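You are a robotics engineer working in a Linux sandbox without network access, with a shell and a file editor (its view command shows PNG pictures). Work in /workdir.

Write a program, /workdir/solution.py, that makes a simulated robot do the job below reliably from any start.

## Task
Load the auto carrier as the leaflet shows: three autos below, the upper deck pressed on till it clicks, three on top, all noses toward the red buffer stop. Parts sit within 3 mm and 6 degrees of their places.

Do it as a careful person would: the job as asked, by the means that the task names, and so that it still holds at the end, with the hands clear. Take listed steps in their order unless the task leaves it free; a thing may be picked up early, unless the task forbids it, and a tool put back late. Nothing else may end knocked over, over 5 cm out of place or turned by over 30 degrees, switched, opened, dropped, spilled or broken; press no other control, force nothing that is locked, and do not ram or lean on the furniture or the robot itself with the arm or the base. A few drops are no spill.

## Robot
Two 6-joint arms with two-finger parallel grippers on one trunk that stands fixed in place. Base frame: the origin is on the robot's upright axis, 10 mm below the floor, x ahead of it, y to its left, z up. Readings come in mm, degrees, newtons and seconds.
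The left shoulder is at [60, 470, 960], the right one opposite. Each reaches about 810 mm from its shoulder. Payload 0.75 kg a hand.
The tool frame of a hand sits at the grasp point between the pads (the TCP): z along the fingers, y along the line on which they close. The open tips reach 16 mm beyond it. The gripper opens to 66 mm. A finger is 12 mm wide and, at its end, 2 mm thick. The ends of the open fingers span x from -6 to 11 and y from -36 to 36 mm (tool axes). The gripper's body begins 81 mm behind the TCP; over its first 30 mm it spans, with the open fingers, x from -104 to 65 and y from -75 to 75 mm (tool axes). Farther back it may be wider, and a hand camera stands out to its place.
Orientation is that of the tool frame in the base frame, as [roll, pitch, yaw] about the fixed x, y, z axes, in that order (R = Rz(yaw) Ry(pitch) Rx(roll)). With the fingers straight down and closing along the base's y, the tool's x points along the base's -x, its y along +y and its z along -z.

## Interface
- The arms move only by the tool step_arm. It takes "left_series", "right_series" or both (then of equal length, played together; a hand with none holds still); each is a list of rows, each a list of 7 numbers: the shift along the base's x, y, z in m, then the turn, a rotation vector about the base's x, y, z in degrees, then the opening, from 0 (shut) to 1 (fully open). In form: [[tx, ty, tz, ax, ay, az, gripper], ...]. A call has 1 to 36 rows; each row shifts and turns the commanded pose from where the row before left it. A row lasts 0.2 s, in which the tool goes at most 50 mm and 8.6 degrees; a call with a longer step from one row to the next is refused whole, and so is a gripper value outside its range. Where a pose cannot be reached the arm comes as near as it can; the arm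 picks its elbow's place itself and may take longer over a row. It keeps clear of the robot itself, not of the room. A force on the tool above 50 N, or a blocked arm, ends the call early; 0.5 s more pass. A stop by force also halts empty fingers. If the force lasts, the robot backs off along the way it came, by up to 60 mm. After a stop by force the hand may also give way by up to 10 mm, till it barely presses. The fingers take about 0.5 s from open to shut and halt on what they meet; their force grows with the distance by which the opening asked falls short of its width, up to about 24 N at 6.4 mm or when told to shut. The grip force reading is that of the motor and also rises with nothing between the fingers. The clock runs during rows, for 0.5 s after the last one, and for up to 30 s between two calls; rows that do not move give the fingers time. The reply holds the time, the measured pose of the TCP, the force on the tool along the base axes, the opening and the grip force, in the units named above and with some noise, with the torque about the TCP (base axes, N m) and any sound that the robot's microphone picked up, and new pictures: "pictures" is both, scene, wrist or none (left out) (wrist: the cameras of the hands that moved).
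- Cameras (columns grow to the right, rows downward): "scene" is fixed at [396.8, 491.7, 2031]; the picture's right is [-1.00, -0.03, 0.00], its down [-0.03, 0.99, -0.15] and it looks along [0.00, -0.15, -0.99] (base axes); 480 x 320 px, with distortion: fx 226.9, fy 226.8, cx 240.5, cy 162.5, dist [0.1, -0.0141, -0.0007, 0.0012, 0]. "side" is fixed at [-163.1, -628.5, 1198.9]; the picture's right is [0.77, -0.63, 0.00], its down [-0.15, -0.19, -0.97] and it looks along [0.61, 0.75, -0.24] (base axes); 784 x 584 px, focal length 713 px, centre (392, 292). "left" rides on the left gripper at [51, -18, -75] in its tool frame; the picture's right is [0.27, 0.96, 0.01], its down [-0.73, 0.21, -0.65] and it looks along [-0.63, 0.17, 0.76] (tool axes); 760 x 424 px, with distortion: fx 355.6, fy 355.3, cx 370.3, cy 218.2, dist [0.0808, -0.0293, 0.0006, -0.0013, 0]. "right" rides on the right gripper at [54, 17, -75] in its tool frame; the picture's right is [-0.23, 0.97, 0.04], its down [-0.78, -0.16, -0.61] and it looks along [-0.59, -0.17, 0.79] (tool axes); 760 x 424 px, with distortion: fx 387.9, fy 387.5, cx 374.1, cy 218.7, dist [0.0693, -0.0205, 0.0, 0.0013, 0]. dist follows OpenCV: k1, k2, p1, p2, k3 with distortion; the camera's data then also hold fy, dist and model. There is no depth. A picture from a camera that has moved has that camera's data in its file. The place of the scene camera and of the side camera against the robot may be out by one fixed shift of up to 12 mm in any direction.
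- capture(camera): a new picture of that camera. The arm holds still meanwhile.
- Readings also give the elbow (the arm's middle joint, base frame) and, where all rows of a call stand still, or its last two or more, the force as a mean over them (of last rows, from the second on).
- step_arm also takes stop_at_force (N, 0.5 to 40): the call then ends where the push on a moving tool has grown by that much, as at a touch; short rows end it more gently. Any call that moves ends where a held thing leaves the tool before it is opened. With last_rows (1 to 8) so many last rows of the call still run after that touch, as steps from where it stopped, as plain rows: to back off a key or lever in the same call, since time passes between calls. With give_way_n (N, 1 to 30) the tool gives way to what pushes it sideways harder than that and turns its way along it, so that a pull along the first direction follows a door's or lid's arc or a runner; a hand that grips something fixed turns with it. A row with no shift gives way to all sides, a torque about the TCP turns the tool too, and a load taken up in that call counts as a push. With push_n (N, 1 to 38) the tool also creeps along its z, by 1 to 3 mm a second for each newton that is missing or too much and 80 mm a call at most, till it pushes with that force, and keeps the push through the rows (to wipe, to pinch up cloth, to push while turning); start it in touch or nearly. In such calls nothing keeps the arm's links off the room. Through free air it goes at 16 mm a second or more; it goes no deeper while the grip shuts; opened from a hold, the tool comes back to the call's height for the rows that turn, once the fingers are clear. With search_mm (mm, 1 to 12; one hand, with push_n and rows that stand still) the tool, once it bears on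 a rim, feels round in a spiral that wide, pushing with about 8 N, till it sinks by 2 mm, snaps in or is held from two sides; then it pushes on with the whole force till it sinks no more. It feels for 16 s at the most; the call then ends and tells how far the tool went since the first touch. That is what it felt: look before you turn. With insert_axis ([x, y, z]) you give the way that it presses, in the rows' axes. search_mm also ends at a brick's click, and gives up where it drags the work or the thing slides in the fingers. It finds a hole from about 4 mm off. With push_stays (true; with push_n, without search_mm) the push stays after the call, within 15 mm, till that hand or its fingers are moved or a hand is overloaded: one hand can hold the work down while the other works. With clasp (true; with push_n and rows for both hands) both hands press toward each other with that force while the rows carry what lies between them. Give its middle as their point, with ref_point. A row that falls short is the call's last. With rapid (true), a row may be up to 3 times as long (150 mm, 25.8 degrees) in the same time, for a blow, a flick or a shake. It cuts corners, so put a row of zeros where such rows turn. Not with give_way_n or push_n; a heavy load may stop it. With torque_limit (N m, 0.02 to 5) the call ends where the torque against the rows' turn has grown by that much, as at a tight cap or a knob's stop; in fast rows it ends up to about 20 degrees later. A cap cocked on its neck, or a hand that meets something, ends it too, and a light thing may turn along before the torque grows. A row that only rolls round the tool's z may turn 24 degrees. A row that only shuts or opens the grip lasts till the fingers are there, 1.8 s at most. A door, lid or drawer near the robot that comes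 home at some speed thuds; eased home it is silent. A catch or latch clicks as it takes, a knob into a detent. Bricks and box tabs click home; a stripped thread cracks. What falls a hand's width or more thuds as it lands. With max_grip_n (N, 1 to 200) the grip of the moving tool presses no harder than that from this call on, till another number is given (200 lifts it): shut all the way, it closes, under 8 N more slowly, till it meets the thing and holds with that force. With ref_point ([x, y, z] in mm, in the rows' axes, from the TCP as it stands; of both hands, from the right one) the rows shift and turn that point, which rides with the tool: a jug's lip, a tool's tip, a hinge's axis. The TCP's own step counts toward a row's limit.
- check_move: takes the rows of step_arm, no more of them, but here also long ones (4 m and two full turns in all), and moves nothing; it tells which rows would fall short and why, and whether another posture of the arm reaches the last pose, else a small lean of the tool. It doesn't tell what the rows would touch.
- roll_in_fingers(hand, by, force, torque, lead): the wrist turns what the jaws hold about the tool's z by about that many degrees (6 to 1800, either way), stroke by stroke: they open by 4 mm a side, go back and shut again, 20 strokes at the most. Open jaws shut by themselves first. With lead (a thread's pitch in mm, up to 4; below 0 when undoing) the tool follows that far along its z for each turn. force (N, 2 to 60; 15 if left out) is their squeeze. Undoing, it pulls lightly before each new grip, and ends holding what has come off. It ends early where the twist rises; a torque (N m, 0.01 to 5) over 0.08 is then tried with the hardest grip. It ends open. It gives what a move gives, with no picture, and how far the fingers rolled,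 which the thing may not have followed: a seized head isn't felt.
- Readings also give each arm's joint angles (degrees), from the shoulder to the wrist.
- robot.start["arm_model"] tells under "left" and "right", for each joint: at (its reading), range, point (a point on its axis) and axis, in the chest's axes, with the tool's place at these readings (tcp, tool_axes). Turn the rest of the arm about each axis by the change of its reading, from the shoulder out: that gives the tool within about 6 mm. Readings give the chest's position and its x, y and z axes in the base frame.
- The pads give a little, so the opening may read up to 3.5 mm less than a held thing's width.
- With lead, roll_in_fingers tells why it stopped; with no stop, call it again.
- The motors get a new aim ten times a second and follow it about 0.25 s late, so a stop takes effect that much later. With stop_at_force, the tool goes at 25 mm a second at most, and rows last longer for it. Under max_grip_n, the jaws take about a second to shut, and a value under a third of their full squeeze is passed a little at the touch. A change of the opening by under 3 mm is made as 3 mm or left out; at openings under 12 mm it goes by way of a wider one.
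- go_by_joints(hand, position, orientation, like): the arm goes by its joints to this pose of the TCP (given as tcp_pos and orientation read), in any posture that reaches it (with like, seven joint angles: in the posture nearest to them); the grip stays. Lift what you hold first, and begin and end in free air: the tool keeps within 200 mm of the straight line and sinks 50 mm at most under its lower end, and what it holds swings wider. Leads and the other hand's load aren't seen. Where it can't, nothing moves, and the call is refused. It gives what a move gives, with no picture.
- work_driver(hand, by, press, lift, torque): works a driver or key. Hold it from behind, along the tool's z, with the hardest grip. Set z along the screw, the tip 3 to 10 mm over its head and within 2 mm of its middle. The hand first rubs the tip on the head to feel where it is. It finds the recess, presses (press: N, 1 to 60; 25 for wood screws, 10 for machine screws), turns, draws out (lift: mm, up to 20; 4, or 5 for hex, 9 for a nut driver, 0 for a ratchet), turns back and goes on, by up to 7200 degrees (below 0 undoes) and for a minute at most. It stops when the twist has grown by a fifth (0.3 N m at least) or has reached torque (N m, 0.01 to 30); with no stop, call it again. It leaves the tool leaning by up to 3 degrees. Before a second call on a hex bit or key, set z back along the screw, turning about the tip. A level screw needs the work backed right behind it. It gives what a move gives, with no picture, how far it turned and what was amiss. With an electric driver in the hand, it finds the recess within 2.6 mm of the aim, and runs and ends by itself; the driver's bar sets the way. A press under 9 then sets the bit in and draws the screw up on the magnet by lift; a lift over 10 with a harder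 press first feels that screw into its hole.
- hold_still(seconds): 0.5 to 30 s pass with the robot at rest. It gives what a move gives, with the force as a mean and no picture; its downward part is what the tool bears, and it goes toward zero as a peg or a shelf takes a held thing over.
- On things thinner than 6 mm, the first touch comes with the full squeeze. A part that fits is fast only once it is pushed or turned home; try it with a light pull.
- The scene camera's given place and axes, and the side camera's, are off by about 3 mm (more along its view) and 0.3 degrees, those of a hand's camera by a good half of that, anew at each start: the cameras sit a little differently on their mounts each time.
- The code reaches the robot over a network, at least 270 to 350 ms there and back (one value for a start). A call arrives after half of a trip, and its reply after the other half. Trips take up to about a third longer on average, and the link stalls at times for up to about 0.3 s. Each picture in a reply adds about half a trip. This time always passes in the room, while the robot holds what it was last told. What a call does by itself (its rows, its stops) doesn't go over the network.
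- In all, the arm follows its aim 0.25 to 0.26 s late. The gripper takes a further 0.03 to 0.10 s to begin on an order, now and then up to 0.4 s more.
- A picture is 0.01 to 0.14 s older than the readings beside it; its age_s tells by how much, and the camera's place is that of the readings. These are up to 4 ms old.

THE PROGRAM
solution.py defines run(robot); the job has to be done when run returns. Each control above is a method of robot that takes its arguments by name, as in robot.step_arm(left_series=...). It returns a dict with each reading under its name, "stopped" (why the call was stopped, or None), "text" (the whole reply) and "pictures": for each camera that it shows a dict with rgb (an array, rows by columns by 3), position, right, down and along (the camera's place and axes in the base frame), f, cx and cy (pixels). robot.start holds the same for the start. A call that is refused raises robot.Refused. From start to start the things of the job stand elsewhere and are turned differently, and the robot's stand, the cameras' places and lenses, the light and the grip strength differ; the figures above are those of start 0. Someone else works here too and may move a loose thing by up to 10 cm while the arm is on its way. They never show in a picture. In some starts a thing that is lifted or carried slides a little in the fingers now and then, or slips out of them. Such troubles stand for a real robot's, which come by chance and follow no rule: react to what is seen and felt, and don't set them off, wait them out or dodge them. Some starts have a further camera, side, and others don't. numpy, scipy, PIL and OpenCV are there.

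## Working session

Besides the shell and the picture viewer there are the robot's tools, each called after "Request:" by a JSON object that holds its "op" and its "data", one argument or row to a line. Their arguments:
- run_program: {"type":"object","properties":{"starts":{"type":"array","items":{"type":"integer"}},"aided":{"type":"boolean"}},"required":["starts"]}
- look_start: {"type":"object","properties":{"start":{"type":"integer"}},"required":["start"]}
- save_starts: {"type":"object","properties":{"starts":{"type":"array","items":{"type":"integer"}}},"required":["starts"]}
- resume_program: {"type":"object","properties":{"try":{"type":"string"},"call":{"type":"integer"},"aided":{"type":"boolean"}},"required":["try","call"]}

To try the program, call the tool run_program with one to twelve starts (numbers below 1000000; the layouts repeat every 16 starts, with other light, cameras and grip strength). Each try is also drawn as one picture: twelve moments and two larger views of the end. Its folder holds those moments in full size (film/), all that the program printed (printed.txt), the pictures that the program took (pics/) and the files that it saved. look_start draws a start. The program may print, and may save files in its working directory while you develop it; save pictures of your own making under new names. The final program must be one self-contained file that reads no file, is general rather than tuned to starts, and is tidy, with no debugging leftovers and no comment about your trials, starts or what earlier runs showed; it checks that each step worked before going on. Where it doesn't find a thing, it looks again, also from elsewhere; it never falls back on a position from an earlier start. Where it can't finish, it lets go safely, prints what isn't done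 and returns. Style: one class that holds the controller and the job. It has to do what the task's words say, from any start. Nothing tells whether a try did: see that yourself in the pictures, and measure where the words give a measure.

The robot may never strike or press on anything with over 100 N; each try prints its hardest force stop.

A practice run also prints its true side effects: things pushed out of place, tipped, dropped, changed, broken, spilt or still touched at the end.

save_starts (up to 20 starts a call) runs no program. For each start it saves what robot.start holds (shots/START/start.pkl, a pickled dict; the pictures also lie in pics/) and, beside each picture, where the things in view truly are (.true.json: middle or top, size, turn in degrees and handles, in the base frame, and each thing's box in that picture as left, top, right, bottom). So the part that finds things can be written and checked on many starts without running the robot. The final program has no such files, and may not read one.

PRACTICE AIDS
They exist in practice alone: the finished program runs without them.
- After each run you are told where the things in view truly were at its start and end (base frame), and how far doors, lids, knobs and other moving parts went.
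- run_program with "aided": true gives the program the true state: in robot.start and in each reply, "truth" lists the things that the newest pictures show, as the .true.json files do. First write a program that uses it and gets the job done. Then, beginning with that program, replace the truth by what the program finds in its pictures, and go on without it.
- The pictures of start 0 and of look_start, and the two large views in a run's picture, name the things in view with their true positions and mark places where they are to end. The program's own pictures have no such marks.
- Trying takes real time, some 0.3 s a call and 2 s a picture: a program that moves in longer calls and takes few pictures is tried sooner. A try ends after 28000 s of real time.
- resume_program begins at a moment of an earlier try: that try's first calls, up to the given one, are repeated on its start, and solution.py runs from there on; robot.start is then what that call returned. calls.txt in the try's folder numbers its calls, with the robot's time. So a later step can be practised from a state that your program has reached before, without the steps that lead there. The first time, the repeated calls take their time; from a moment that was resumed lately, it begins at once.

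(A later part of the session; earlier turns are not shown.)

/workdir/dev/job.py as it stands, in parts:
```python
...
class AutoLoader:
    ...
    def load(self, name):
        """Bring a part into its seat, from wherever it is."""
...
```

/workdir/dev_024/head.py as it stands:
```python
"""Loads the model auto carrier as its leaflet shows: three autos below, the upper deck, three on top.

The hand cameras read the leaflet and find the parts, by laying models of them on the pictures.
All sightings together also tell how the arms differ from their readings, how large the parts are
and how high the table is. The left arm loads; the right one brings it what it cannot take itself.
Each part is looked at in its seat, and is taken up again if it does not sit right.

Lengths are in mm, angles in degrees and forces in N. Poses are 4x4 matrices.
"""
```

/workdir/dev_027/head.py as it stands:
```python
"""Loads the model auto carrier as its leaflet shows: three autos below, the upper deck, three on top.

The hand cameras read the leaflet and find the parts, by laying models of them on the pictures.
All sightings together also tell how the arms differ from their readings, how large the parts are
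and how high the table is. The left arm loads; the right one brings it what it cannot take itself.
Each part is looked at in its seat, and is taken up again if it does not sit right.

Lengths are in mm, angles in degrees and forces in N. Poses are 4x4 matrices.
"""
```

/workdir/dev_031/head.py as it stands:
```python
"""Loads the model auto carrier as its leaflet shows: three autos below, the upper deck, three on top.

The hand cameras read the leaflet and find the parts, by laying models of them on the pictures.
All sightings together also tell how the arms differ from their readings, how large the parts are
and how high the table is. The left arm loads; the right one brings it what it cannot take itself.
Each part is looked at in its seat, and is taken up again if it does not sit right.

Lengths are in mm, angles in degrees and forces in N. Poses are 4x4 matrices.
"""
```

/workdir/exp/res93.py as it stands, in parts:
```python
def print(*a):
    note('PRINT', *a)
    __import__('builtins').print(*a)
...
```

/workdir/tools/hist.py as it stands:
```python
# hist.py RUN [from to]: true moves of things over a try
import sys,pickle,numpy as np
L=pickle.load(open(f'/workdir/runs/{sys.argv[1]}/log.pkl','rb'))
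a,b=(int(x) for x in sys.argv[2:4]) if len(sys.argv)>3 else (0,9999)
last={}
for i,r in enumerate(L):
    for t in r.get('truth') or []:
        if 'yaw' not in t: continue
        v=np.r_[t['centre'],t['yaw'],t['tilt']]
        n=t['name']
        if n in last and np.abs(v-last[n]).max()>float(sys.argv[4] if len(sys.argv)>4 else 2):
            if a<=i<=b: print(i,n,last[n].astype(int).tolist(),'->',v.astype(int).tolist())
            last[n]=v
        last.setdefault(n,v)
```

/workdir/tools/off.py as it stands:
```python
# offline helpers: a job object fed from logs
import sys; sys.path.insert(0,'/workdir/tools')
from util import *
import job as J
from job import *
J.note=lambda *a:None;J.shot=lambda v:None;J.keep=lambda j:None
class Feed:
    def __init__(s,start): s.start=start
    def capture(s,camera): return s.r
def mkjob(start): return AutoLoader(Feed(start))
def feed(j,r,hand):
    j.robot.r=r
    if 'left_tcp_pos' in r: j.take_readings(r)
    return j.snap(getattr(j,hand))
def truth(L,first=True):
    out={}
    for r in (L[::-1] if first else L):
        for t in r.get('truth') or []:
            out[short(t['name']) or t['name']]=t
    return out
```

```bash
cd /workdir && python3 - <<'EOF'
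import re
s=open('exp/res93.py').read()
open('exp/res93.py','w').write(re.sub(r"b64decode\('[^']*'\)","b64decode(STATE)",s))
EOF
```

```text
(no output)
```

Request:
{"op": "run_program", "data": {
  "starts": [111,114,104,99],
  "aided": true
}}

```text
start 111: the program ran to its end; ended at 673 s after 296 calls; force stops 0; side effects: none; picture: runs/035_start111/film.png
truly, at the start (base frame, mm): auto carrier middle [543.0, 137.0, 813.0], turned 21.0 degrees; red model coupe middle [455.0, -123.0, 806.0], turned 95.0 degrees; teal model wagon middle [409.0, -15.0, 806.0], turned 23.0 degrees; yellow model pickup middle [380.0, -133.0, 806.0], turned 78.0 degrees; blue model van middle [488.0, -17.0, 806.0], turned -157.0 degrees; white model coupe middle [424.0, -213.0, 806.0], turned -82.0 degrees; orange model wagon middle [371.0, -204.0, 806.0], turned 71.0 degrees; upper deck middle [514.0, -156.0, 810.0], turned -114.0 degrees; board of autos middle [449.0, -136.0, 795.0], turned -107.0 degrees; model auto transporter middle [620.0, -263.0, 890.0], turned -114.0 degrees
truly, at the end (base frame, mm): auto carrier middle [543.0, 136.0, 813.0], turned 21.0 degrees; red model coupe middle [476.0, 111.0, 835.0], turned 21.0 degrees; teal model wagon middle [543.0, 136.0, 836.0], turned 21.0 degrees; yellow model pickup middle [609.0, 161.0, 837.0], turned 21.0 degrees; blue model van middle [476.0, 111.0, 857.0], turned 21.0 degrees; white model coupe middle [543.0, 137.0, 858.0], turned 21.0 degrees; orange model wagon middle [609.0, 161.0, 859.0], turned 21.0 degrees; upper deck middle [543.0, 136.0, 841.0], turned 21.0 degrees; board of autos middle [448.0, -135.0, 795.0], turned -107.0 degrees; model auto transporter middle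 [620.0, -263.0, 890.0], turned -114.0 degrees; painting stand middle [620.0, -263.0, 852.0], turned -114.0 degrees; kit box lid middle [578.0, -579.0, 839.0], turned -65.0 degrees
truly, parts that move: sliding door of the long model boxcar slides from 0 (shut) to 24 (open) mm: -0 at the start, -0 to -0 on the way, 0 at the end; plain end truck of the long model boxcar turns from -15 (shut) to 15 (open) degrees: 0 at the start, 0 to 0 on the way, 0 at the end; brake end truck of the long model boxcar turns from -15 (shut) to 15 (open) degrees: -0 at the start, -0 to -0 on the way, -0 at the end; tweezer leg turns from 0 (shut) to 3 (open) degrees: -0 at the start, -0 to -0 on the way, -0 at the end; outer plain end wheelset of the long model boxcar turns from 0 (shut) to 360 (open) degrees: 0 at the start, 0 to 0 on the way, 0 at the end; inner plain end wheelset of the long model boxcar turns from 0 (shut) to 360 (open) degrees: 0 at the start, 0 to 0 on the way, 0 at the end
The carrier is loaded.
calls 296 pics 79 real 695 cpu 68

start 114: the program ran to its end; ended at 829 s after 379 calls; force stops 0; side effects: none; picture: runs/035_start114/film.png
truly, at the start (base frame, mm): auto carrier middle [468.0, 168.0, 822.0], turned -94.0 degrees; red model coupe middle [519.0, -277.0, 816.0], turned 179.0 degrees; orange model wagon middle [510.0, -186.0, 816.0], turned 113.0 degrees; yellow model pickup middle [460.0, -230.0, 816.0], turned 111.0 degrees; blue model van middle [439.0, -89.0, 816.0], turned 43.0 degrees; white model coupe middle [501.0, -71.0, 816.0], turned 129.0 degrees; teal model wagon middle [449.0, -159.0, 816.0], turned 37.0 degrees; upper deck middle [572.0, -147.0, 821.0], turned 100.0 degrees; sliding door of the long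 model boxcar middle [639.0, 190.0, 834.0], slid to 0.0 (shut 0.0, open 24.0); long model boxcar middle [654.0, 193.0, 830.0], turned -79.0 degrees; brake end truck of the long model boxcar middle [642.0, 255.0, 811.0], turned to -0.0 degrees (shut -15.0, open 15.0); plain end truck of the long model boxcar middle [667.0, 131.0, 811.0], turned to 0.0 degrees (shut -15.0, open 15.0); roofwalk model boxcar middle [693.0, 185.0, 831.0], turned -79.0 degrees; board of autos middle [511.0, -157.0, 805.0], turned -80.0 degrees
truly, at the end (base frame, mm): auto carrier middle [468.0, 168.0, 822.0], turned -94.0 degrees; red model coupe middle [473.0, 242.0, 846.0], turned -94.0 degrees; orange model wagon middle [468.0, 168.0, 846.0], turned -94.0 degrees; yellow model pickup middle [462.0, 94.0, 846.0], turned -94.0 degrees; blue model van middle [474.0, 242.0, 869.0], turned -94.0 degrees; white model coupe middle [468.0, 168.0, 869.0], turned -93.0 degrees; teal model wagon middle [462.0, 95.0, 869.0], turned -93.0 degrees; upper deck middle [468.0, 168.0, 851.0], turned 86.0 degrees; board of autos middle [508.0, -155.0, 805.0], turned -80.0 degrees; auto carrier leaflet middle [377.0, 598.0, 931.0], turned -80.0 degrees
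truly, parts that move: sliding door of the long model boxcar slides from 0 (shut) to 24 (open) mm: 0 at the start, 0 to 0 on the way, 0 at the end; brake end truck of the long model boxcar turns from -15 (shut) to 15 (open) degrees: -0 at the start, -0 to -0 on the way, -0 at the end; plain end truck of the long model boxcar turns from -15 (shut) to 15 (open) degrees: 0 at the start, 0 to 0 on the way, 0 at the end; tweezer leg turns from 0 (shut) to 3 (open) degrees: -0 at the start, -0 to -0 on the way, -0 at the end; inner brake end wheelset of the long model boxcar turns from 0 (shut) to 360 (open) degrees: 0 at the start, 0 to 0 on the way, 0 at the end; inner plain end wheelset of the long model boxcar turns from 0 (shut) to 360 (open) degrees: 0 at the start, 0 to 0 on the way, 0 at the end; outer brake end wheelset of the long model boxcar turns from 0 (shut) to 360 (open) degrees: 0 at the start, 0 to 0 on the way, 0 at the end; outer plain end wheelset of the long model boxcar turns from 0 (shut) to 360 (open) degrees: 0 at the start, 0 to 0 on the way, 0 at the end
The carrier is loaded.
calls 379 pics 94 real 875 cpu 86

start 104: the program ran to its end; ended at 810 s after 358 calls; force stops 0; side effects: none; picture: runs/035_start104/film.png
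truly, at the start (base frame, mm): auto carrier middle [393.0, 156.0, 827.0], turned 97.0 degrees; red model coupe middle [424.0, -280.0, 820.0], turned 97.0 degrees; orange model wagon middle [447.0, -172.0, 820.0], turned 125.0 degrees; yellow model pickup middle [468.0, -263.0, 820.0], turned 99.0 degrees; blue model van middle [356.0, -119.0, 820.0], turned 114.0 degrees; white model coupe middle [358.0, -202.0, 820.0], turned 121.0 degrees; teal model wagon middle [482.0, -77.0, 820.0], turned 161.0 degrees; upper deck middle [517.0, -227.0, 826.0], turned -81.0 degrees; board of autos middle [440.0, -189.0, 809.0], turned -76.0 degrees; sliding door of the long model boxcar middle [577.0, 170.0, 839.0], slid to -0.0 (shut 0.0, open 25.0); long model boxcar middle [593.0, 172.0, 835.0], turned -85.0 degrees; plain end truck of the long model boxcar middle [599.0, 106.0, 815.0], turned to 0.0 degrees (shut -15.0, open 15.0); brake end truck of the long model boxcar middle [587.0, 237.0, 815.0], turned to -0.0 degrees (shut -15.0, open 15.0); roofwalk model boxcar middle [631.0, 160.0, 836.0], turned -85.0 degrees; model auto transporter middle [641.0, -309.0, 902.0], turned -90.0 degrees; tweezer leg middle [645.0, -114.0, 811.0], turned to -0.0 degrees (shut 0.0, open 3.0)
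truly, at the end (base frame, mm): auto carrier middle [395.0, 156.0, 827.0], turned 97.0 degrees; red model coupe middle [405.0, 79.0, 852.0], turned 97.0 degrees; orange model wagon middle [396.0, 156.0, 852.0], turned 97.0 degrees; yellow model pickup middle [385.0, 233.0, 852.0], turned 98.0 degrees; blue model van middle [405.0, 79.0, 877.0], turned 97.0 degrees; white model coupe middle [396.0, 156.0, 877.0], turned 97.0 degrees; teal model wagon middle [385.0, 233.0, 877.0], turned 98.0 degrees; upper deck middle [395.0, 156.0, 858.0], turned 97.0 degrees; board of autos middle [440.0, -189.0, 809.0], turned -76.0 degrees; model auto transporter middle [641.0, -309.0, 902.0], turned -90.0 degrees; auto carrier leaflet middle [353.0, 607.0, 936.0], turned -83.0 degrees; painting stand middle [641.0, -309.0, 864.0], turned -90.0 degrees; sliding door of the long model boxcar middle [577.0, 170.0, 839.0], slid to -0.0 (shut 0.0, open 25.0); outer brake end wheelset of the long model boxcar middle [586.0, 246.0, 814.0], turned to 0.0 degrees (shut 0.0, open 360.0); brake end truck of the long model boxcar middle [587.0, 237.0, 815.0], turned to -0.0 degrees (shut -15.0, open 15.0); long model boxcar middle [593.0, 172.0, 835.0], turned -85.0 degrees
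truly, parts that move: sliding door of the long model boxcar slides from 0 (shut) to 25 (open) mm: -0 at the start, -0 to -0 on the way, -0 at the end; plain end truck of the long model boxcar turns from -15 (shut) to 15 (open) degrees: 0 at the start, 0 to 0 on the way, 0 at the end; brake end truck of the long model boxcar turns from -15 (shut) to 15 (open) degrees: -0 at the start, -0 to -0 on the way, -0 at the end; tweezer leg turns from 0 (shut) to 3 (open) degrees: -0 at the start, -0 to -0 on the way, -0 at the end; outer plain end wheelset of the long model boxcar turns from 0 (shut) to 360 (open) degrees: 0 at the start, 0 to 0 on the way, 0 at the end; inner brake end wheelset of the long model boxcar turns from 0 (shut) to 360 (open) degrees: 0 at the start, 0 to 0 on the way, 0 at the end; inner plain end wheelset of the long model boxcar turns from 0 (shut) to 360 (open) degrees: 0 at the start, 0 to 0 on the way, 0 at the end; outer brake end wheelset of the long model boxcar turns from 0 (shut) to 360 (open) degrees: 0 at the start, 0 to 0 on the way, 0 at the end
The carrier is loaded.
calls 358 pics 98 real 851 cpu 96

start 99: the program ran to its end; ended at 761 s after 334 calls; force stops 0; side effects: none; picture: runs/035_start99/film.png
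truly, at the start (base frame, mm): auto carrier middle [518.0, 285.0, 813.0], turned -75.0 degrees; red model coupe middle [480.0, 1.0, 807.0], turned -75.0 degrees; teal model wagon middle [489.0, -140.0, 807.0], turned -83.0 degrees; yellow model pickup middle [566.0, -90.0, 807.0], turned 6.0 degrees; blue model van middle [484.0, -66.0, 807.0], turned -32.0 degrees; white model coupe middle [544.0, -194.0, 807.0], turned -177.0 degrees; orange model wagon middle [529.0, -30.0, 807.0], turned 98.0 degrees; upper deck middle [625.0, -61.0, 812.0], turned 99.0 degrees; sliding door of the long model boxcar middle [656.0, 280.0, 826.0], slid to 0.0 (shut 0.0, open 25.0); long model boxcar middle [672.0, 284.0, 823.0], turned -75.0 degrees; brake end truck of the long model boxcar middle [655.0, 348.0, 803.0], turned to 0.0 degrees (shut -15.0, open 15.0); plain end truck of the long model boxcar middle [689.0, 220.0, 803.0], turned to 0.0 degrees (shut -15.0, open 15.0); roofwalk model boxcar middle [711.0, 279.0, 822.0], turned -76.0 degrees; heavily chipped model boxcar middle [748.0, 289.0, 822.0], turned -76.0 degrees; paint-stained mixing cup middle [724.0, 388.0, 813.0], turned -76.0 degrees; board of autos middle [558.0, -93.0, 796.0], turned -86.0 degrees
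truly, at the end (base frame, mm): auto carrier middle [518.0, 285.0, 813.0], turned -75.0 degrees; red model coupe middle [499.0, 355.0, 836.0], turned -74.0 degrees; teal model wagon middle [518.0, 285.0, 836.0], turned -75.0 degrees; yellow model pickup middle [537.0, 216.0, 836.0], turned -74.0 degrees; blue model van middle [499.0, 354.0, 859.0], turned -75.0 degrees; white model coupe middle [518.0, 285.0, 859.0], turned -75.0 degrees; orange model wagon middle [537.0, 216.0, 859.0], turned -75.0 degrees; upper deck middle [518.0, 285.0, 841.0], turned 105.0 degrees; board of autos middle [558.0, -93.0, 796.0], turned -86.0 degrees
truly, parts that move: sliding door of the long model boxcar slides from 0 (shut) to 25 (open) mm: 0 at the start, 0 to 0 on the way, 0 at the end; brake end truck of the long model boxcar turns from -15 (shut) to 15 (open) degrees: 0 at the start, 0 to 0 on the way, 0 at the end; plain end truck of the long model boxcar turns from -15 (shut) to 15 (open) degrees: 0 at the start, 0 to 0 on the way, 0 at the end; tweezer leg turns from 0 (shut) to 3 (open) degrees: -0 at the start, -0 to -0 on the way, -0 at the end; outer plain end wheelset of the long model boxcar turns from 0 (shut) to 360 (open) degrees: 0 at the start, 0 to 0 on the way, 0 at the end; outer brake end wheelset of the long model boxcar turns from 0 (shut) to 360 (open) degrees: 0 at the start, 0 to 0 on the way, 0 at the end; inner brake end wheelset of the long model boxcar turns from 0 (shut) to 360 (open) degrees: 0 at the start, 0 to 0 on the way, 0 at the end; inner plain end wheelset of the long model boxcar turns from 0 (shut) to 360 (open) degrees: 0 at the start, 0 to 0 on the way, 0 at the end
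The carrier is loaded.
calls 334 pics 89 real 792 cpu 77
```

```bash
cd /workdir && for s in 111 114 104 99; do echo == $s; grep -E "SETBACK" runs/035_start$s/notes.txt | cut -c1-120; awk '/pick right deck/{f=1} f{print} /push/{p=1} p&&/drive/{exit}' runs/035_start$s/notes.txt | grep -E "pick|see deck|hold|gripped|push|seated" | cut -c1-140;  grep -A1 " push " runs/035_start$s/notes.txt | tail -1 | cut -c1-120; done; sed -i "s/runs\/0\[12\]\[0-9\]_start\*'/runs\/'+sys.argv[1]+'_start*'/" tools/ho1.py; python3 tools/ho1.py 035 | head -8
```

```text
== 111
125 pick right deck 4.86 side 0 roll (-4, 0) [-84.    -0.49  14.75] lean 9.98 47
128   see deck 3 0.93 0.77 270 [ 0.79 -0.53 -0.28  0.18  0.03 -0.1 ] 
130   see deck 3 0.90 0.68 288 [ 0.36 -0.24 -0.52  0.12  0.11 -0.1 ] 
133 gripped 33.30 33.59 [-83.56  -0.5   14.55]
135   hold 1 0.75 0.63 218 [-0.61 -1.14 -0.98  0.04  0.41 -0.74]
136 pick left deck 1.98 side 0 roll (0, 0) [18.    0.   14.75] lean 25.00 47
138   see deck 1 0.92 0.75 632 [ 0.35  0.66 -0.21  1.25  0.2  -0.22] 
140   see deck 1 0.91 0.64 533 [ 0.07 -0.05 -0.43  0.09 -0.08 -0.02] 
143 gripped 33.00 33.63 [17.86  0.   14.44]
147 seated? red [-0.3  -0.64 -0.23 -2.14 -1.27  0.38]
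147 seated? teal [ 0.13 -0.67 -0.76 -1.19 -1.06  0.4 ]
147 seated? yellow [-0.25 -0.22 -0.08 -1.52 -0.19  0.21]
150   hold 1 0.68 0.71 283 [-0.15  0.1   0.53  0.11 -0.2  -0.07]
157   hold 1 0.73 0.74 300 [-0.03  0.01  0.01  0.06  0.07  0.03]
159   hold 1 0.78 0.76 323 [ 0.01  0.04 -0.04  0.09 -0.02  0.  ]
165   see deck 3 0.90 0.81 880 [ 0.61 -0.12 -2.45  0.13  0.05 -0.01] 
165 seated? deck [-0.38  0.35  0.13  0.16  0.1   0.06]
168   see deck 1 0.90 0.80 544 [-0.34 -0.97 -0.41 -0.2   0.14 -0.05] 
171 push 8 [-2.6   1.6  -7.9   0.33  0.48  0.19] [ 0.39 -0.25  0.04 -0.07 -0.11  0.01]
172 push 16 [-2.4   1.5  -8.2   0.28  0.35  0.19] [ 0.39 -0.25  0.04 -0.07 -0.11  0.01]
173 push 23 [-2.3   1.6  -8.4   0.18  0.08  0.3 ] [ 0.39 -0.25  0.04 -0.07 -0.11  0.01]
174 push 30 [-2.4   1.8  -9.7   0.22 -0.01  0.3 ] [ 0.39 -0.25  0.04 -0.07 -0.11  0.01]
175 drive left 5 [535.24 139.91 890.32] err [ -2.05   0.89 -21.95  -0.1   -0.38   0.09]
== 114
155 SETBACK something keeps the yellow pickup from its seat
292 SETBACK something holds the left hand back
176 pick right deck 6.33 side 0 roll (4, 0) [84.    0.49 15.42] lean 9.98 48
179   see deck 3 0.91 0.76 334 [-1.9   3.12  0.32 -0.09  0.34 -0.56] 
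181   see deck 3 0.84 0.76 304 [-1.05  2.1   0.21  0.08  0.03 -0.5 ] 
184 gripped 34.60 35.12 [83.75  0.41 16.49]
186   hold 1 0.80 0.67 260 [-0.59  0.18  0.73 -0.05  0.26 -0.07]
187 pick left deck 1.56 side 0 roll (0, 0) [-18.     0.    15.36] lean 25.00 48
189   see deck 1 0.88 0.75 572 [-0.38  3.39 -1.28  0.2   0.17 -0.15] 
191   see deck 1 0.87 0.59 514 [-0.22  0.19 -0.28  0.06  0.13 -0.01] 
194 gripped 34.30 35.02 [-17.71  -0.    15.54]
198 seated? red [ 0.08  0.32 -1.55  0.91 -0.24  0.98]
198 seated? orange [ 0.01  0.69 -2.03  0.66 -0.5   0.11]
198 seated? yellow [-0.51 -0.45 -0.96 -1.58  0.19 -0.25]
200   hold 1 0.73 0.54 331 [ 0.74 -0.27  1.41 -0.67 -0.04  0.2 ]
203   hold 1 0.73 0.50 333 [ 0.02  0.11  0.01  0.23 -0.   -0.  ]
209   see deck 3 0.83 0.80 637 [-0.54  0.8  -3.42  0.56 -0.46  0.04] 
209 seated? deck [-0.76  0.26 -0.91  0.62  0.34 -0.15]
212   see deck 1 0.88 0.76 519 [-0.06 -0.32  0.01 -0.19  1.    0.07] 
216 push 8 [-5.5   3.3  -8.3   0.12  0.4  -0.11] [ 0.45 -0.31 -0.02 -0.09 -0.13  0.  ]
217 drive left 5 [473.45 171.91 905.26] err [ -0.83   0.39 -13.52  -0.14   0.05   0.13]
== 104
140 pick right deck 5.16 side 0 roll (4, 0) [84.    0.49 16.08] lean 9.98 50
143   see deck 3 0.85 0.77 284 [ 0.98 -0.2  -0.49  0.07  0.07 -0.19] 
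145   see deck 3 0.86 0.69 291 [ 0.53 -0.31 -0.18  0.04  0.04 -0.12] 
149 gripped 36.50 36.62 [84.72  0.51 15.81]
151   hold 1 0.81 0.63 252 [ 0.88  0.46 -2.23  0.16  0.04 -0.11]
152 pick left deck 1.56 side 0 roll (0, 0) [-18.     0.    16.08] lean 25.00 50
154   see deck 1 0.92 0.73 607 [ 0.61  1.63 -0.45  0.27  0.11 -0.17] 
156   see deck 1 0.90 0.63 542 [-0.12 -0.14 -0.17  0.   -0.02 -0.01] 
159 gripped 36.30 36.66 [-17.5    0.    15.61]
163 seated? red [-0.27  0.27  0.87  0.36 -1.13 -0.34]
163 seated? orange [ 0.72 -0.83 -0.71  1.04 -0.33  0.04]
163 seated? yellow [ 1.03  0.14  0.96 -0.05 -0.76  0.41]
165   hold 1 0.84 0.56 366 [-0.18  0.18  0.79 -0.02 -0.12  0.47]
168   hold 1 0.86 0.51 376 [-0.    0.02 -0.    0.06 -0.   -0.02]
171   hold 1 0.86 0.53 378 [ 0.13 -0.01  0.14 -0.03 -0.37 -0.02]
175   hold 1 0.85 0.51 371 [ 0.03 -0.    0.03 -0.01 -0.08  0.  ]
180   see deck 3 0.86 0.74 799 [ 2.06 -0.75 -0.15 -0.35  2.46  0.35] 
180 seated? deck [ 2.68  2.08  4.05 -1.37  0.52 -1.23]
183   see deck 3 0.84 0.74 784 [-1.13  0.23  0.09 -0.16 -0.32 -0.13] 
183 seated? deck [ 1.14  3.18  4.21 -1.2   0.44 -1.35]
185   see deck 3 0.86 0.73 762 [-1.31  0.07  0.01 -0.06  0.99  0.  ] 
185 seated? deck [ 1.95  1.21  4.21 -1.53  0.43 -1.35]
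185 pick left deck 0.00 side 0 roll (0, 0) [ 0.    0.   16.08] lean 10.00 50
188   see deck 3 0.92 0.77 618 [-0.71  0.45 -0.46  0.02  0.43  0.02] 
190   see deck 3 0.91 0.71 625 [-0.16 -0.02 -0.46 -0.01  0.31 -0.01] 
194 gripped 36.30 36.67 [ 1.42  0.   16.41]
197 seated? red [-0.2   0.53  2.19  0.93 -1.49  1.3 ]
199 seated? orange [-0.64  0.45 -1.97  0.98  1.11 -0.35]
201 seated? yellow [-0.45  0.05  0.64  1.68 -0.49  0.05]
203   hold 1 0.84 0.57 495 [-0.4  -0.18 -0.22 -0.47  0.1  -0.02]
207   hold 1 0.86 0.59 506 [ 0.01  0.01  0.02  0.03 -0.01  0.  ]
210   hold 1 0.86 0.59 506 [-0.01 -0.02 -0.02 -0.06  0.01  0.01]
212   hold 1 0.86 0.59 505 [ 0.01  0.02  0.01  0.06 -0.   -0.  ]
217   see deck 3 0.87 0.75 819 [ 0.52  0.22 -1.63  0.3   1.17  0.1 ] 
217 seated? deck [-0.86 -1.95  0.78  1.63 -0.38  0.19]
219   see deck 1 0.93 0.76 582 [-1.15  0.59 -0.44 -0.01  0.28 -0.01] 
222 push 8 [-3.1   2.8  -8.2   0.86  0.95  0.01] [ 0.41 -0.38 -0.01 -0.11 -0.12  0.  ]
223 push 16 [-3.2   3.   -8.3   0.78  0.83  0.01] [ 0.41 -0.38 -0.01 -0.11 -0.12  0.  ]
224 push 23 [-3.1   3.2  -9.3   0.53  0.49  0.1 ] [ 0.41 -0.38 -0.01 -0.11 -0.12  0.  ]
225 drive left 5 [389.24 155.55 912.78] err [ 1.54  0.2  -4.24  0.13  0.14  0.19]
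== 99
133 pick right deck 18.36 side 0 roll (20, 0) [84.    2.39 15.39] lean 18.75 47
136   see deck 3 0.78 0.74 276 [-0.03  0.48 -0.23  0.09 -0.1   0.04] 
138   see deck 3 0.71 0.68 235 [ 0.25 -0.06 -0.07 -0.01 -0.4  -0.08] 
142 gripped 34.20 34.13 [84.41  2.23 15.84]
144   hold 1 0.65 0.76 177 [-0.96 -0.4   0.67  0.74  0.4   0.58]
145 pick left deck 1.00 side 0 roll (0, 0) [ 0.    0.   14.97] lean 30.00 47
147   see deck 1 0.81 0.65 642 [-0.67  1.25 -1.6  -0.06  0.34  0.56] 
149   see deck 1 0.80 0.57 506 [-0.2   0.18 -0.45  0.3   0.5  -0.01] 
152 gripped 33.50 34.14 [ 0.21 -0.   14.8 ]
156 seated? red [ 0.03  0.29 -0.89 -2.   -0.03  0.29]
156 seated? teal [ 0.96 -0.02 -1.67 -1.43  0.25  0.23]
156 seated? yellow [ 0.5   0.83 -0.91 -1.42  0.65  0.67]
158   hold 19 0.79 0.46 353 [ 0.26 -0.27 -0.32 -0.53  0.13  0.31]
162   hold 19 0.74 0.46 331 [-0.01 -0.02  0.06 -0.09  0.01 -0.02]
165   hold 1 0.76 0.49 339 [ 0.01 -0.09 -0.05 -0.23  0.05 -0.02]
171   see deck 3 0.84 0.78 792 [-1.63 -0.06 -3.98  0.13  1.23 -1.5 ] 
171 seated? deck [ 0.51 -1.88 -0.78 -0.69  0.34 -1.5 ]
173   see deck 3 0.85 0.81 671 [ 1.25 -0.07 -0.06 -0.61  1.34 -0.04] 
173 seated? deck [ 0.64 -1.12 -0.72 -1.76  0.31 -1.45]
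175   see deck 3 0.83 0.81 706 [ 0.04 -0.41  0.23 -0.6   0.86 -0.06] 
175 seated? deck [ 0.88 -0.94 -0.62 -2.22  0.18 -1.44]
175 pick left deck 0.00 side 0 roll (0, 0) [ 0.    0.   14.97] lean 10.00 47
177   see deck 3 0.84 0.75 604 [-0.87  0.39 -0.09 -0.14  0.52  0.06] 
179   see deck 3 0.85 0.72 616 [-0.43  0.1  -0.02 -0.12  0.19  0.05] 
182 gripped 33.50 34.13 [ 1.29 -0.   15.69]
184 seated? red [ 0.19 -0.29  0.03 -1.87 -0.65  0.09]
186 seated? teal [ 0.98 -0.27 -1.08 -2.3  -0.03 -0.27]
188 seated? yellow [ 0.86  0.47 -0.85 -1.14 -0.05  0.63]
190   hold 1 0.77 0.66 443 [ 1.37 -0.19  1.38 -0.09 -2.83 -0.54]
194   hold 1 0.82 0.64 470 [-0.02  0.04 -0.02  0.08 -0.01  0.01]
200   see deck 3 0.83 0.78 790 [-1.62  0.78 -3.35  0.65  1.02 -0.35] 
200 seated? deck [-0.6  -0.56 -0.96 -0.69  0.5  -0.05]
202   see deck 1 0.79 0.78 501 [ 0.72 -0.78 -0.46 -0.42  0.21 -0.09] 
205 push 8 [-2.3   1.5  -8.    0.33  0.71 -0.01] [ 0.46 -0.2   0.02 -0.06 -0.13 -0.  ]
206 drive left 4 [515.41 288.2  892.75] err [-0.01 -0.85 -0.51 -0.11 -0.07 -0.01]
035_start104 roll (4, 0) [84.    0.49 16.08] lean 9.98 50 | roll (0, 0) [-18.     0.    16.08] lean 25.00 50 29/4 27/5 28/4 29/6
035_start111 roll (-4, 0) [-84.    -0.49  14.75] lean 9.98 47 | roll (0, 0) [18.    0.   14.75] lean 25.00 47 33/8 21/9 19/8 19/7
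035_start114 roll (4, 0) [84.    0.49 15.42] lean 9.98 48 | roll (0, 0) [-18.     0.    15.36] lean 25.00 48 35/12 31/13 30/11 31/12
035_start99 roll (20, 0) [84.    2.39 15.39] lean 18.75 47 | roll (0, 0) [ 0.    0.   14.97] lean 30.00 47 36/9 31/10 28/9 27/10
22 5 4 5 runs/035_start111 175
19 22 19 2 runs/035_start114 290
14 6 6 5 runs/035_start114 217
11 18 8 19 runs/035_start114 286
```

```bash
cd /workdir && awk '$1>=147 && $1<=156' runs/035_start114/notes.txt | grep -v text | cut -c1-130; echo ...; awk '$1>=276 && $1<=304' runs/035_start114/notes.txt | grep -v text | cut -c1-130; python3 - <<'EOF'
import pickle
L=pickle.load(open('runs/035_start114/log.pkl','rb'))
for i in list(range(148,156))+list(range(285,293)):
    r=L[i]
    if 'left_ft_force' in r: print(i,r['left_tcp_pos'],r['left_orientation'],r['left_ft_force'],r['left_wrist_torque'],r['left_joint angles'])
EOF
```

```text
148 drive left 42 [468.18 104.65 885.92] err [ 2.6   6.36 -6.26  0.26 -0.24  0.55]
149   hold 19 0.58 0.44 181 [ 0.64  1.42 -5.74 12.11 -1.39  4.53]
149   see carrier 1 0.51 0.69 74 [-0.26  1.38 -0.09  0.12  0.   -0.12] 
150 drive left 6 [472.3  105.23 874.61] err [ 3.1   4.01 -1.11  0.32 -0.21  0.53]
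151 drive left 1 [472.3  105.23 867.31] err [ 2.81  3.08  0.25  0.04 -0.2   0.29]
152 drive left 1 [472.3  105.23 867.31] err [ 1.49  2.79 -0.39  0.14  0.16  0.34]
153 drive left 1 [472.3  105.23 867.31] err [ 1.99  2.08  0.42 -0.06 -0.01  0.32]
154 drive left 1 [472.3  105.23 867.31] err [ 1.8   1.26  0.16  0.13 -0.21  0.2 ]
155 SETBACK something keeps the yellow pickup from its seat
155 PRINT Setback: something keeps the yellow pickup from its seat.
156 drive left 12 [526.66 169.25 893.45] err [ 1.9  -0.16 -0.69 -0.22  0.34  0.1 ]
...
276 drive right 1 [498.98 -63.98 824.94] err [-1.07  1.2  -0.35  0.08 -0.23  0.06]
277 gripped 21.40 22.33 [ 1.58 -0.6   6.3 ]
278 drive right 32 [429.43 -39.93 851.75] err [ 1.65 -1.45  0.41 -0.05 -0.56  0.24]
279   hold 1 0.63 0.67 247 [ 0.3  -0.74 -0.13 -0.38 -0.02 -0.75]
280 drive right 2 [430.16 -39.61 832.89] err [ 1.03 -0.25 -0.92 -0.06  0.11 -0.13]
281 drive right 3 [431.19 -39.86 822.54] err [ 1.02  0.98  3.22  0.3  -0.02 -0.07]
284 drive right 4 [436.67 -38.64 857.76] err [ 0.54 -1.42 -0.86 -0.14 -0.28  0.04]
284 pick left white 1.34 side 0 roll (0, 0) [0.   0.   4.46] lean 25.00 35
285 drive right 19 [ 292.82 -318.97 1056.1 ] err [ 1.7   0.65 -1.1   0.16  0.04 -0.52]
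286 drive left 19 [430.15 -19.53 868.24] err [-0.76  6.   -9.13  0.72  0.96 -0.34]
287   see white 2 0.87 0.85 311 [-0.43  3.21 -4.32 -9.39  0.21  0.23] 
288 drive left 3 [429.73 -13.53 839.14] err [ 2.36  1.35  1.13 -0.21  0.06  0.22]
289   see white 2 0.83 0.72 266 [-0.72 -0.17 -0.13 -0.11  0.79 -0.24] 
290 drive left 2 [429.56 -13.59 823.08] err [ 4.64  0.18 18.27 -1.   -0.71  0.44]
292 SETBACK something holds the left hand back
292 PRINT Setback: something holds the left hand back.
292 pick left white 1.36 side 0 roll (0, 0) [0.   0.   3.64] lean 15.00 35
293 drive left 1 [434.79 -13.91 871.76] err [ 0.09  0.35  0.32  0.13 -0.07  0.06]
294 drive left 4 [429.57 -15.91 863.1 ] err [-1.94 -0.74 -2.03  0.04  0.36 -0.22]
295   see white 2 0.90 0.83 315 [ 0.11  0.12  0.31 -0.07 -0.72  0.17] 
296 drive left 2 [429.54 -15.86 840.19] err [-2.45  0.31 -3.18  0.25  0.59 -0.08]
297   see white 2 0.79 0.76 262 [ 0.22  0.14 -0.03  0.06  0.21 -0.12] 
298 drive left 2 [429.65 -15.84 824.19] err [ 0.48 -1.59  1.32 -0.23 -0.3  -0.25]
299 drive left 1 [429.65 -15.84 818.19] err [ 0.72 -0.92  1.11 -0.32 -0.3  -0.28]
300 gripped 20.80 22.33 [ 1.17 -0.01  4.63]
301 drive left 10 [472.62 175.05 907.88] err [ 2.97 -2.15 -0.34 -0.23 -0.13  0.37]
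302   hold 1 0.65 0.71 185 [ 0.39 -0.31  0.33 -0.1  -0.25 -0.8 ]
302   see deck 1 0.66 0.49 92 [ 0.23 -1.16  0.08  0.21  0.15 -0.15] 
303 drive left 3 [473.15 174.06 890.66] err [-0.18 -1.18  0.72 -0.18  0.19 -0.06]
304 drive left 1 [473.15 174.06 883.36] err [-0.28  0.04 -0.18 -0.11 -0.29 -0.19]
148 [468.8, 113.4, 885.1] [177.5, -26.0, -91.4] [-1.3, -0.4, 3.0] [0.03, -0.09, 0.09] [32.7, 34.6, 0.0, 76.7, 27.4, 59.8, 108.6]
150 [473.3, 112.3, 880.7] [164.3, -24.2, -91.0] [1.3, -0.9, 2.7] [0.11, 0.1, 0.06] [30.8, 45.2, 0.0, 58.8, 29.0, 79.9, 110.2]
151 [473.1, 111.3, 874.8] [164.3, -24.5, -91.2] [2.9, -1.4, 3.4] [0.14, 0.08, -0.04] [30.8, 45.6, 0.0, 59.3, 29.4, 79.0, 109.5]
152 [471.8, 111.0, 874.2] [163.9, -24.4, -91.0] [-10.0, 6.5, 0.4] [-0.09, -0.12, -0.01] [30.9, 45.7, 0.0, 59.3, 29.4, 79.2, 109.7]
153 [472.3, 110.3, 875.0] [164.1, -24.6, -91.1] [-9.6, 5.4, -2.9] [0.1, -0.09, 0.1] [30.9, 45.7, 0.0, 59.1, 29.6, 79.2, 109.5]
154 [472.1, 109.5, 874.7] [164.3, -24.4, -91.3] [-3.0, 0.8, -0.4] [-0.07, 0.11, -0.14] [31.1, 45.7, 0.0, 59.2, 29.3, 79.0, 109.7]
155 [472.7, 109.5, 875.1] [164.5, -24.3, -91.4] [0.3, 0.2, -1.7] [-0.06, 0.11, -0.07] [31.1, 45.7, 0.0, 59.0, 29.1, 79.0, 109.7]
285 [286.4, 301.9, 1119.0] [-178.6, -2.4, 160.8] [4.7, -3.6, 3.9] [-0.01, -0.15, -0.09] [35.1, -12.5, 0.0, 92.4, 2.1, 102.1, 16.3]
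286 [428.2, -9.7, 863.9] [175.8, -24.5, -87.8] [-13.3, 12.6, 0.3] [-0.01, -0.11, 0.1] [46.3, 46.7, 0.0, 58.3, 22.1, 60.9, 129.1]
288 [432.0, -9.6, 845.8] [176.2, -35.2, -86.7] [13.3, -13.2, -3.7] [0.1, 0.05, -0.07] [43.9, 44.4, 0.0, 70.1, 36.9, 47.2, 114.7]
290 [434.1, -10.9, 846.9] [176.6, -36.1, -86.8] [-4.0, 6.7, 20.5] [2.93, -0.49, 1.12] [43.7, 44.4, 0.0, 70.2, 37.9, 46.4, 113.7]
291 [434.8, -11.4, 847.5] [176.6, -36.3, -86.5] [-15.2, 16.7, 26.6] [3.39, -0.82, 1.76] [43.7, 44.4, 0.0, 70.2, 38.1, 46.2, 113.8]
292 [434.7, -11.4, 847.3] [176.4, -36.2, -86.3] [-4.5, 4.9, 2.3] [0.75, -0.25, 0.43] [43.7, 44.4, 0.0, 70.1, 38.0, 46.3, 114.1]
```

```bash
cd /workdir && awk '$1>=164 && $1<=180' runs/035_start104/notes.txt | grep -v text | cut -c1-130; echo; awk '$1>=157 && $1<=171' runs/035_start99/notes.txt | grep -v text | cut -c1-130; for r in runs/02[0-3]_*; do echo -n "$(grep -c 'pick left deck' $r/notes.txt) "; done; python3 tools/hist.py 035_start104 160 182 0.9;  python3 tools/hist.py 035_start99 155 172 0.9
```

```text
164 drive left 8 [474.43 188.91 912.9 ] err [ 2.05  0.86 -1.49  0.01 -0.02  0.27]
165   hold 1 0.84 0.56 366 [-0.18  0.18  0.79 -0.02 -0.12  0.47]
165   see carrier 1 0.44 0.68 66 [ 0.08 -0.11 -0.86  1.02 -0.96 -1.6 ] 
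166 drive left 10 [385.12 177.62 882.12] err [-0.87  0.98  0.11  0.04  0.1  -0.15]
167 drive left 1 [385.12 177.62 876.12] err [ 0.07  0.23  0.34 -0.04 -0.   -0.02]
168   hold 1 0.86 0.51 376 [-0.    0.02 -0.    0.06 -0.   -0.02]
168   miss [-0.64  0.05  3.96 -0.64  0.12  4.05]
169 drive left 2 [385.12 177.62 871.63] err [ 0.83 -0.42  3.06 -0.38 -0.55 -0.13]
169   miss [0.66 0.9  3.61 0.67 1.33 1.85]
169   miss [0.66 0.9  3.61 0.67 1.33 1.85]
170 drive left 1 [385.12 177.62 876.13] err [ 0.07  0.62 -0.36  0.12  0.23  0.24]
171   hold 1 0.86 0.53 378 [ 0.13 -0.01  0.14 -0.03 -0.37 -0.02]
171   miss [-0.98  0.49  3.83 -0.98 -0.44  3.06]
172 drive left 2 [385.11 177.57 871.66] err [ 0.85  0.3   3.23 -0.48 -0.34  0.04]
172   miss [-0.02  1.32  3.95 -0.01  1.05  1.9 ]
172   miss [-0.02  1.32  3.95 -0.01  1.05  1.9 ]
173 drive left 1 [385.11 177.57 876.16] err [ 0.58  0.61 -0.45  0.17 -0.01  0.12]
174 drive left 1 [385.11 177.57 876.16] err [ 0.27 -0.15 -0.17 -0.12 -0.04  0.02]
175   hold 1 0.85 0.51 371 [ 0.03 -0.    0.03 -0.01 -0.08  0.  ]
175   miss [ 0.14 -0.02  4.38  0.14  0.    3.55]
176 drive left 2 [385.11 177.55 871.67] err [ 0.56 -0.22  3.33 -0.28 -0.22 -0.1 ]
176   miss [0.38 0.55 3.57 0.38 0.9  2.33]
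178 drive left 4 [384.13 177.21 906.79] err [-0.19  0.91 -0.64 -0.15 -0.09 -0.13]
179 drive left 15 [440.4  171.74 992.75] err [ 0.11 -0.22  4.22  0.22 -0.2   0.17]
180   see deck 3 0.86 0.74 799 [ 2.06 -0.75 -0.15 -0.35  2.46  0.35] 
180 seated? deck [ 2.68  2.08  4.05 -1.37  0.52 -1.23]

157 drive left 10 [423.72 276.96 941.06] err [ 0.53 -0.5  -2.56  0.06  0.17  0.05]
158   hold 19 0.79 0.46 353 [ 0.26 -0.27 -0.32 -0.53  0.13  0.31]
158   see carrier 1 0.43 0.74 54 [-0.05 -0.04 -0.24  0.17 -0.33  0.1 ] 
159 drive left 11 [509.92 301.96 864.82] err [-2.72 -1.95 -2.45  0.2   0.24 -0.4 ]
160 drive left 1 [509.92 301.96 858.82] err [-0.67 -0.85 -1.04  0.04  0.02 -0.1 ]
161 drive left 1 [509.92 301.96 858.82] err [-0.36 -0.85 -0.14  0.04  0.02 -0.2 ]
162   hold 19 0.74 0.46 331 [-0.01 -0.02  0.06 -0.09  0.01 -0.02]
162   miss [ 0.47 -1.23  3.73  0.47 -0.43  3.5 ]
163 drive left 1 [509.9  301.95 858.75] err [ 0.76 -0.32 -0.1   0.06 -0.06 -0.02]
164 drive left 1 [509.9  301.95 858.75] err [-0.34 -0.14  0.12  0.06 -0.06 -0.22]
165   hold 1 0.76 0.49 339 [ 0.01 -0.09 -0.05 -0.23  0.05 -0.02]
165   miss [ 0.06 -1.04  3.86  0.06 -0.3   4.12]
166 drive left 2 [509.87 301.98 854.3 ] err [-0.12 -0.87  1.68 -0.1  -0.13 -0.08]
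166   miss [ 0.87 -0.4   1.48  0.87 -0.13  0.96]
168 drive left 4 [507.23 299.16 888.51] err [ 0.33  1.2   0.57 -0.03 -0.17 -0.02]
170 drive left 33 [465.38 302.56 970.67] err [ 1.71 -1.03  0.85 -0.38 -0.11  0.33]
171   see deck 3 0.84 0.78 792 [-1.63 -0.06 -3.98  0.13  1.23 -1.5 ] 
171 seated? deck [ 0.51 -1.88 -0.78 -0.69  0.34 -1.5 ]
1 1 1 1 1 1 1 1 1 1 1 1 3 4 2 3 1 0 1 1 1 1 1 1 1 1 1 1 1 1 1 1 161 upper deck [406, 5, 898, -89, 0] -> [405, 5, 897, -89, 0]
164 upper deck [405, 5, 897, -89, 0] -> [484, 168, 900, -82, 2]
166 upper deck [484, 168, 900, -82, 2] -> [391, 155, 870, -85, 3]
167 upper deck [391, 155, 870, -85, 3] -> [392, 155, 864, -85, 3]
169 upper deck [392, 155, 864, -85, 3] -> [393, 154, 863, -85, 3]
170 red model coupe [402, 79, 852, 97, 0] -> [402, 79, 852, 98, 0]
170 orange model wagon [393, 157, 852, 97, 0] -> [393, 156, 852, 97, 0]
170 upper deck [393, 154, 863, -85, 3] -> [392, 155, 864, -84, 2]
172 auto carrier [392, 156, 827, 97, 0] -> [392, 156, 827, 97, 1]
172 red model coupe [402, 79, 852, 98, 0] -> [401, 79, 853, 98, 1]
172 orange model wagon [393, 156, 852, 97, 0] -> [391, 156, 853, 97, 1]
172 yellow model pickup [382, 233, 852, 97, 0] -> [382, 233, 853, 97, 1]
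172 upper deck [392, 155, 864, -84, 2] -> [393, 154, 863, -85, 3]
173 auto carrier [392, 156, 827, 97, 1] -> [392, 156, 827, 97, 0]
173 red model coupe [401, 79, 853, 98, 1] -> [401, 79, 852, 97, 0]
173 orange model wagon [391, 156, 853, 97, 1] -> [391, 156, 852, 97, 0]
173 yellow model pickup [382, 233, 853, 97, 1] -> [382, 233, 852, 97, 0]
173 upper deck [393, 154, 863, -85, 3] -> [393, 155, 864, -84, 3]
174 upper deck [393, 155, 864, -84, 3] -> [393, 154, 864, -85, 3]
175 upper deck [393, 154, 864, -85, 3] -> [392, 154, 864, -85, 3]
176 upper deck [392, 154, 864, -85, 3] -> [393, 154, 863, -85, 3]
177 upper deck [393, 154, 863, -85, 3] -> [394, 154, 862, -84, 0]
157 upper deck [399, -5, 850, 90, 1] -> [431, 260, 928, 105, 2]
159 upper deck [431, 260, 928, 105, 2] -> [514, 283, 853, 105, 3]
160 upper deck [514, 283, 853, 105, 3] -> [517, 284, 848, 105, 3]
161 upper deck [517, 284, 848, 105, 3] -> [517, 284, 849, 105, 3]
163 upper deck [517, 284, 849, 105, 3] -> [518, 284, 849, 105, 3]
164 upper deck [518, 284, 849, 105, 3] -> [517, 284, 849, 105, 3]
166 upper deck [517, 284, 849, 105, 3] -> [517, 284, 846, 105, 3]
167 upper deck [517, 284, 846, 105, 3] -> [516, 285, 842, 104, 0]
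```

```bash
cd /workdir && ls && wc -l dev/*.py && cat tools/build.py && cat tools/ed.py && ls runs | tail -20
```

```text
__pycache__
dev
dev_016
dev_018
dev_019
dev_020
dev_021
dev_023
dev_024
dev_027
dev_031
exp
pics
runs
shots
solution.py
start0
tools
view
  226 dev/arms.py
  113 dev/geom.py
   10 dev/head.py
 1093 dev/job.py
  107 dev/leaflet.py
   90 dev/models.py
  281 dev/vision.py
 1920 total
# build.py final | dev [extra.py] [out]
import sys,re
def build(mode,extra=None):
    rd=lambda f:open('/workdir/'+f).read()
    head=rd('dev/head.py') if __import__('os').path.exists('/workdir/dev/head.py') else ''
    parts=[head+rd('dev/geom.py').split('# ---- BEGIN\n')[0].rstrip()]
    for f in ['geom','vision','models','leaflet','arms','job']:
        try: parts.append(rd(f'dev/{f}.py').split('# ---- BEGIN\n')[1].rstrip())
        except FileNotFoundError: pass
    s='\n\n\n'.join(parts)+'\n'
    if mode=='final': return ''.join(l for l in s.splitlines(True) if not l.rstrip().endswith('#DEV'))
    s+=rd('tools/tap.py')
    s+=rd(extra) if extra else '\nmain = run\n'
    return s+'\ndef run(robot): tapped(robot, main)\n'
if __name__=='__main__':
    open('/workdir/solution.py','w').write(build(sys.argv[1],*sys.argv[2:3]))
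class Ed:
    def __init__(s,p): s.p='/workdir/'+p;s.s=open(s.p).read()
    def __enter__(s): return s
    def __exit__(s,t,*a):
        if t is None: open(s.p,'w').write(s.s)
    def rep(s,a,b):
        assert s.s.count(a)==1,(s.s.count(a),a)
        s.s=s.s.replace(a,b)
    def between(s,a,b,new):
        assert s.s.count(a)==1,(s.s.count(a),a)
        i=s.s.index(a);k=s.s.index(b,i) if b else len(s.s);s.s=s.s[:i]+new+s.s[k:]
030_start93
031_start103
031_start104
031_start105
031_start106
031_start107
031_start108
031_start109
031_start110
031_start111
031_start112
031_start113
031_start114
032_start114
033_start111
034_start104
035_start104
035_start111
035_start114
035_start99
```

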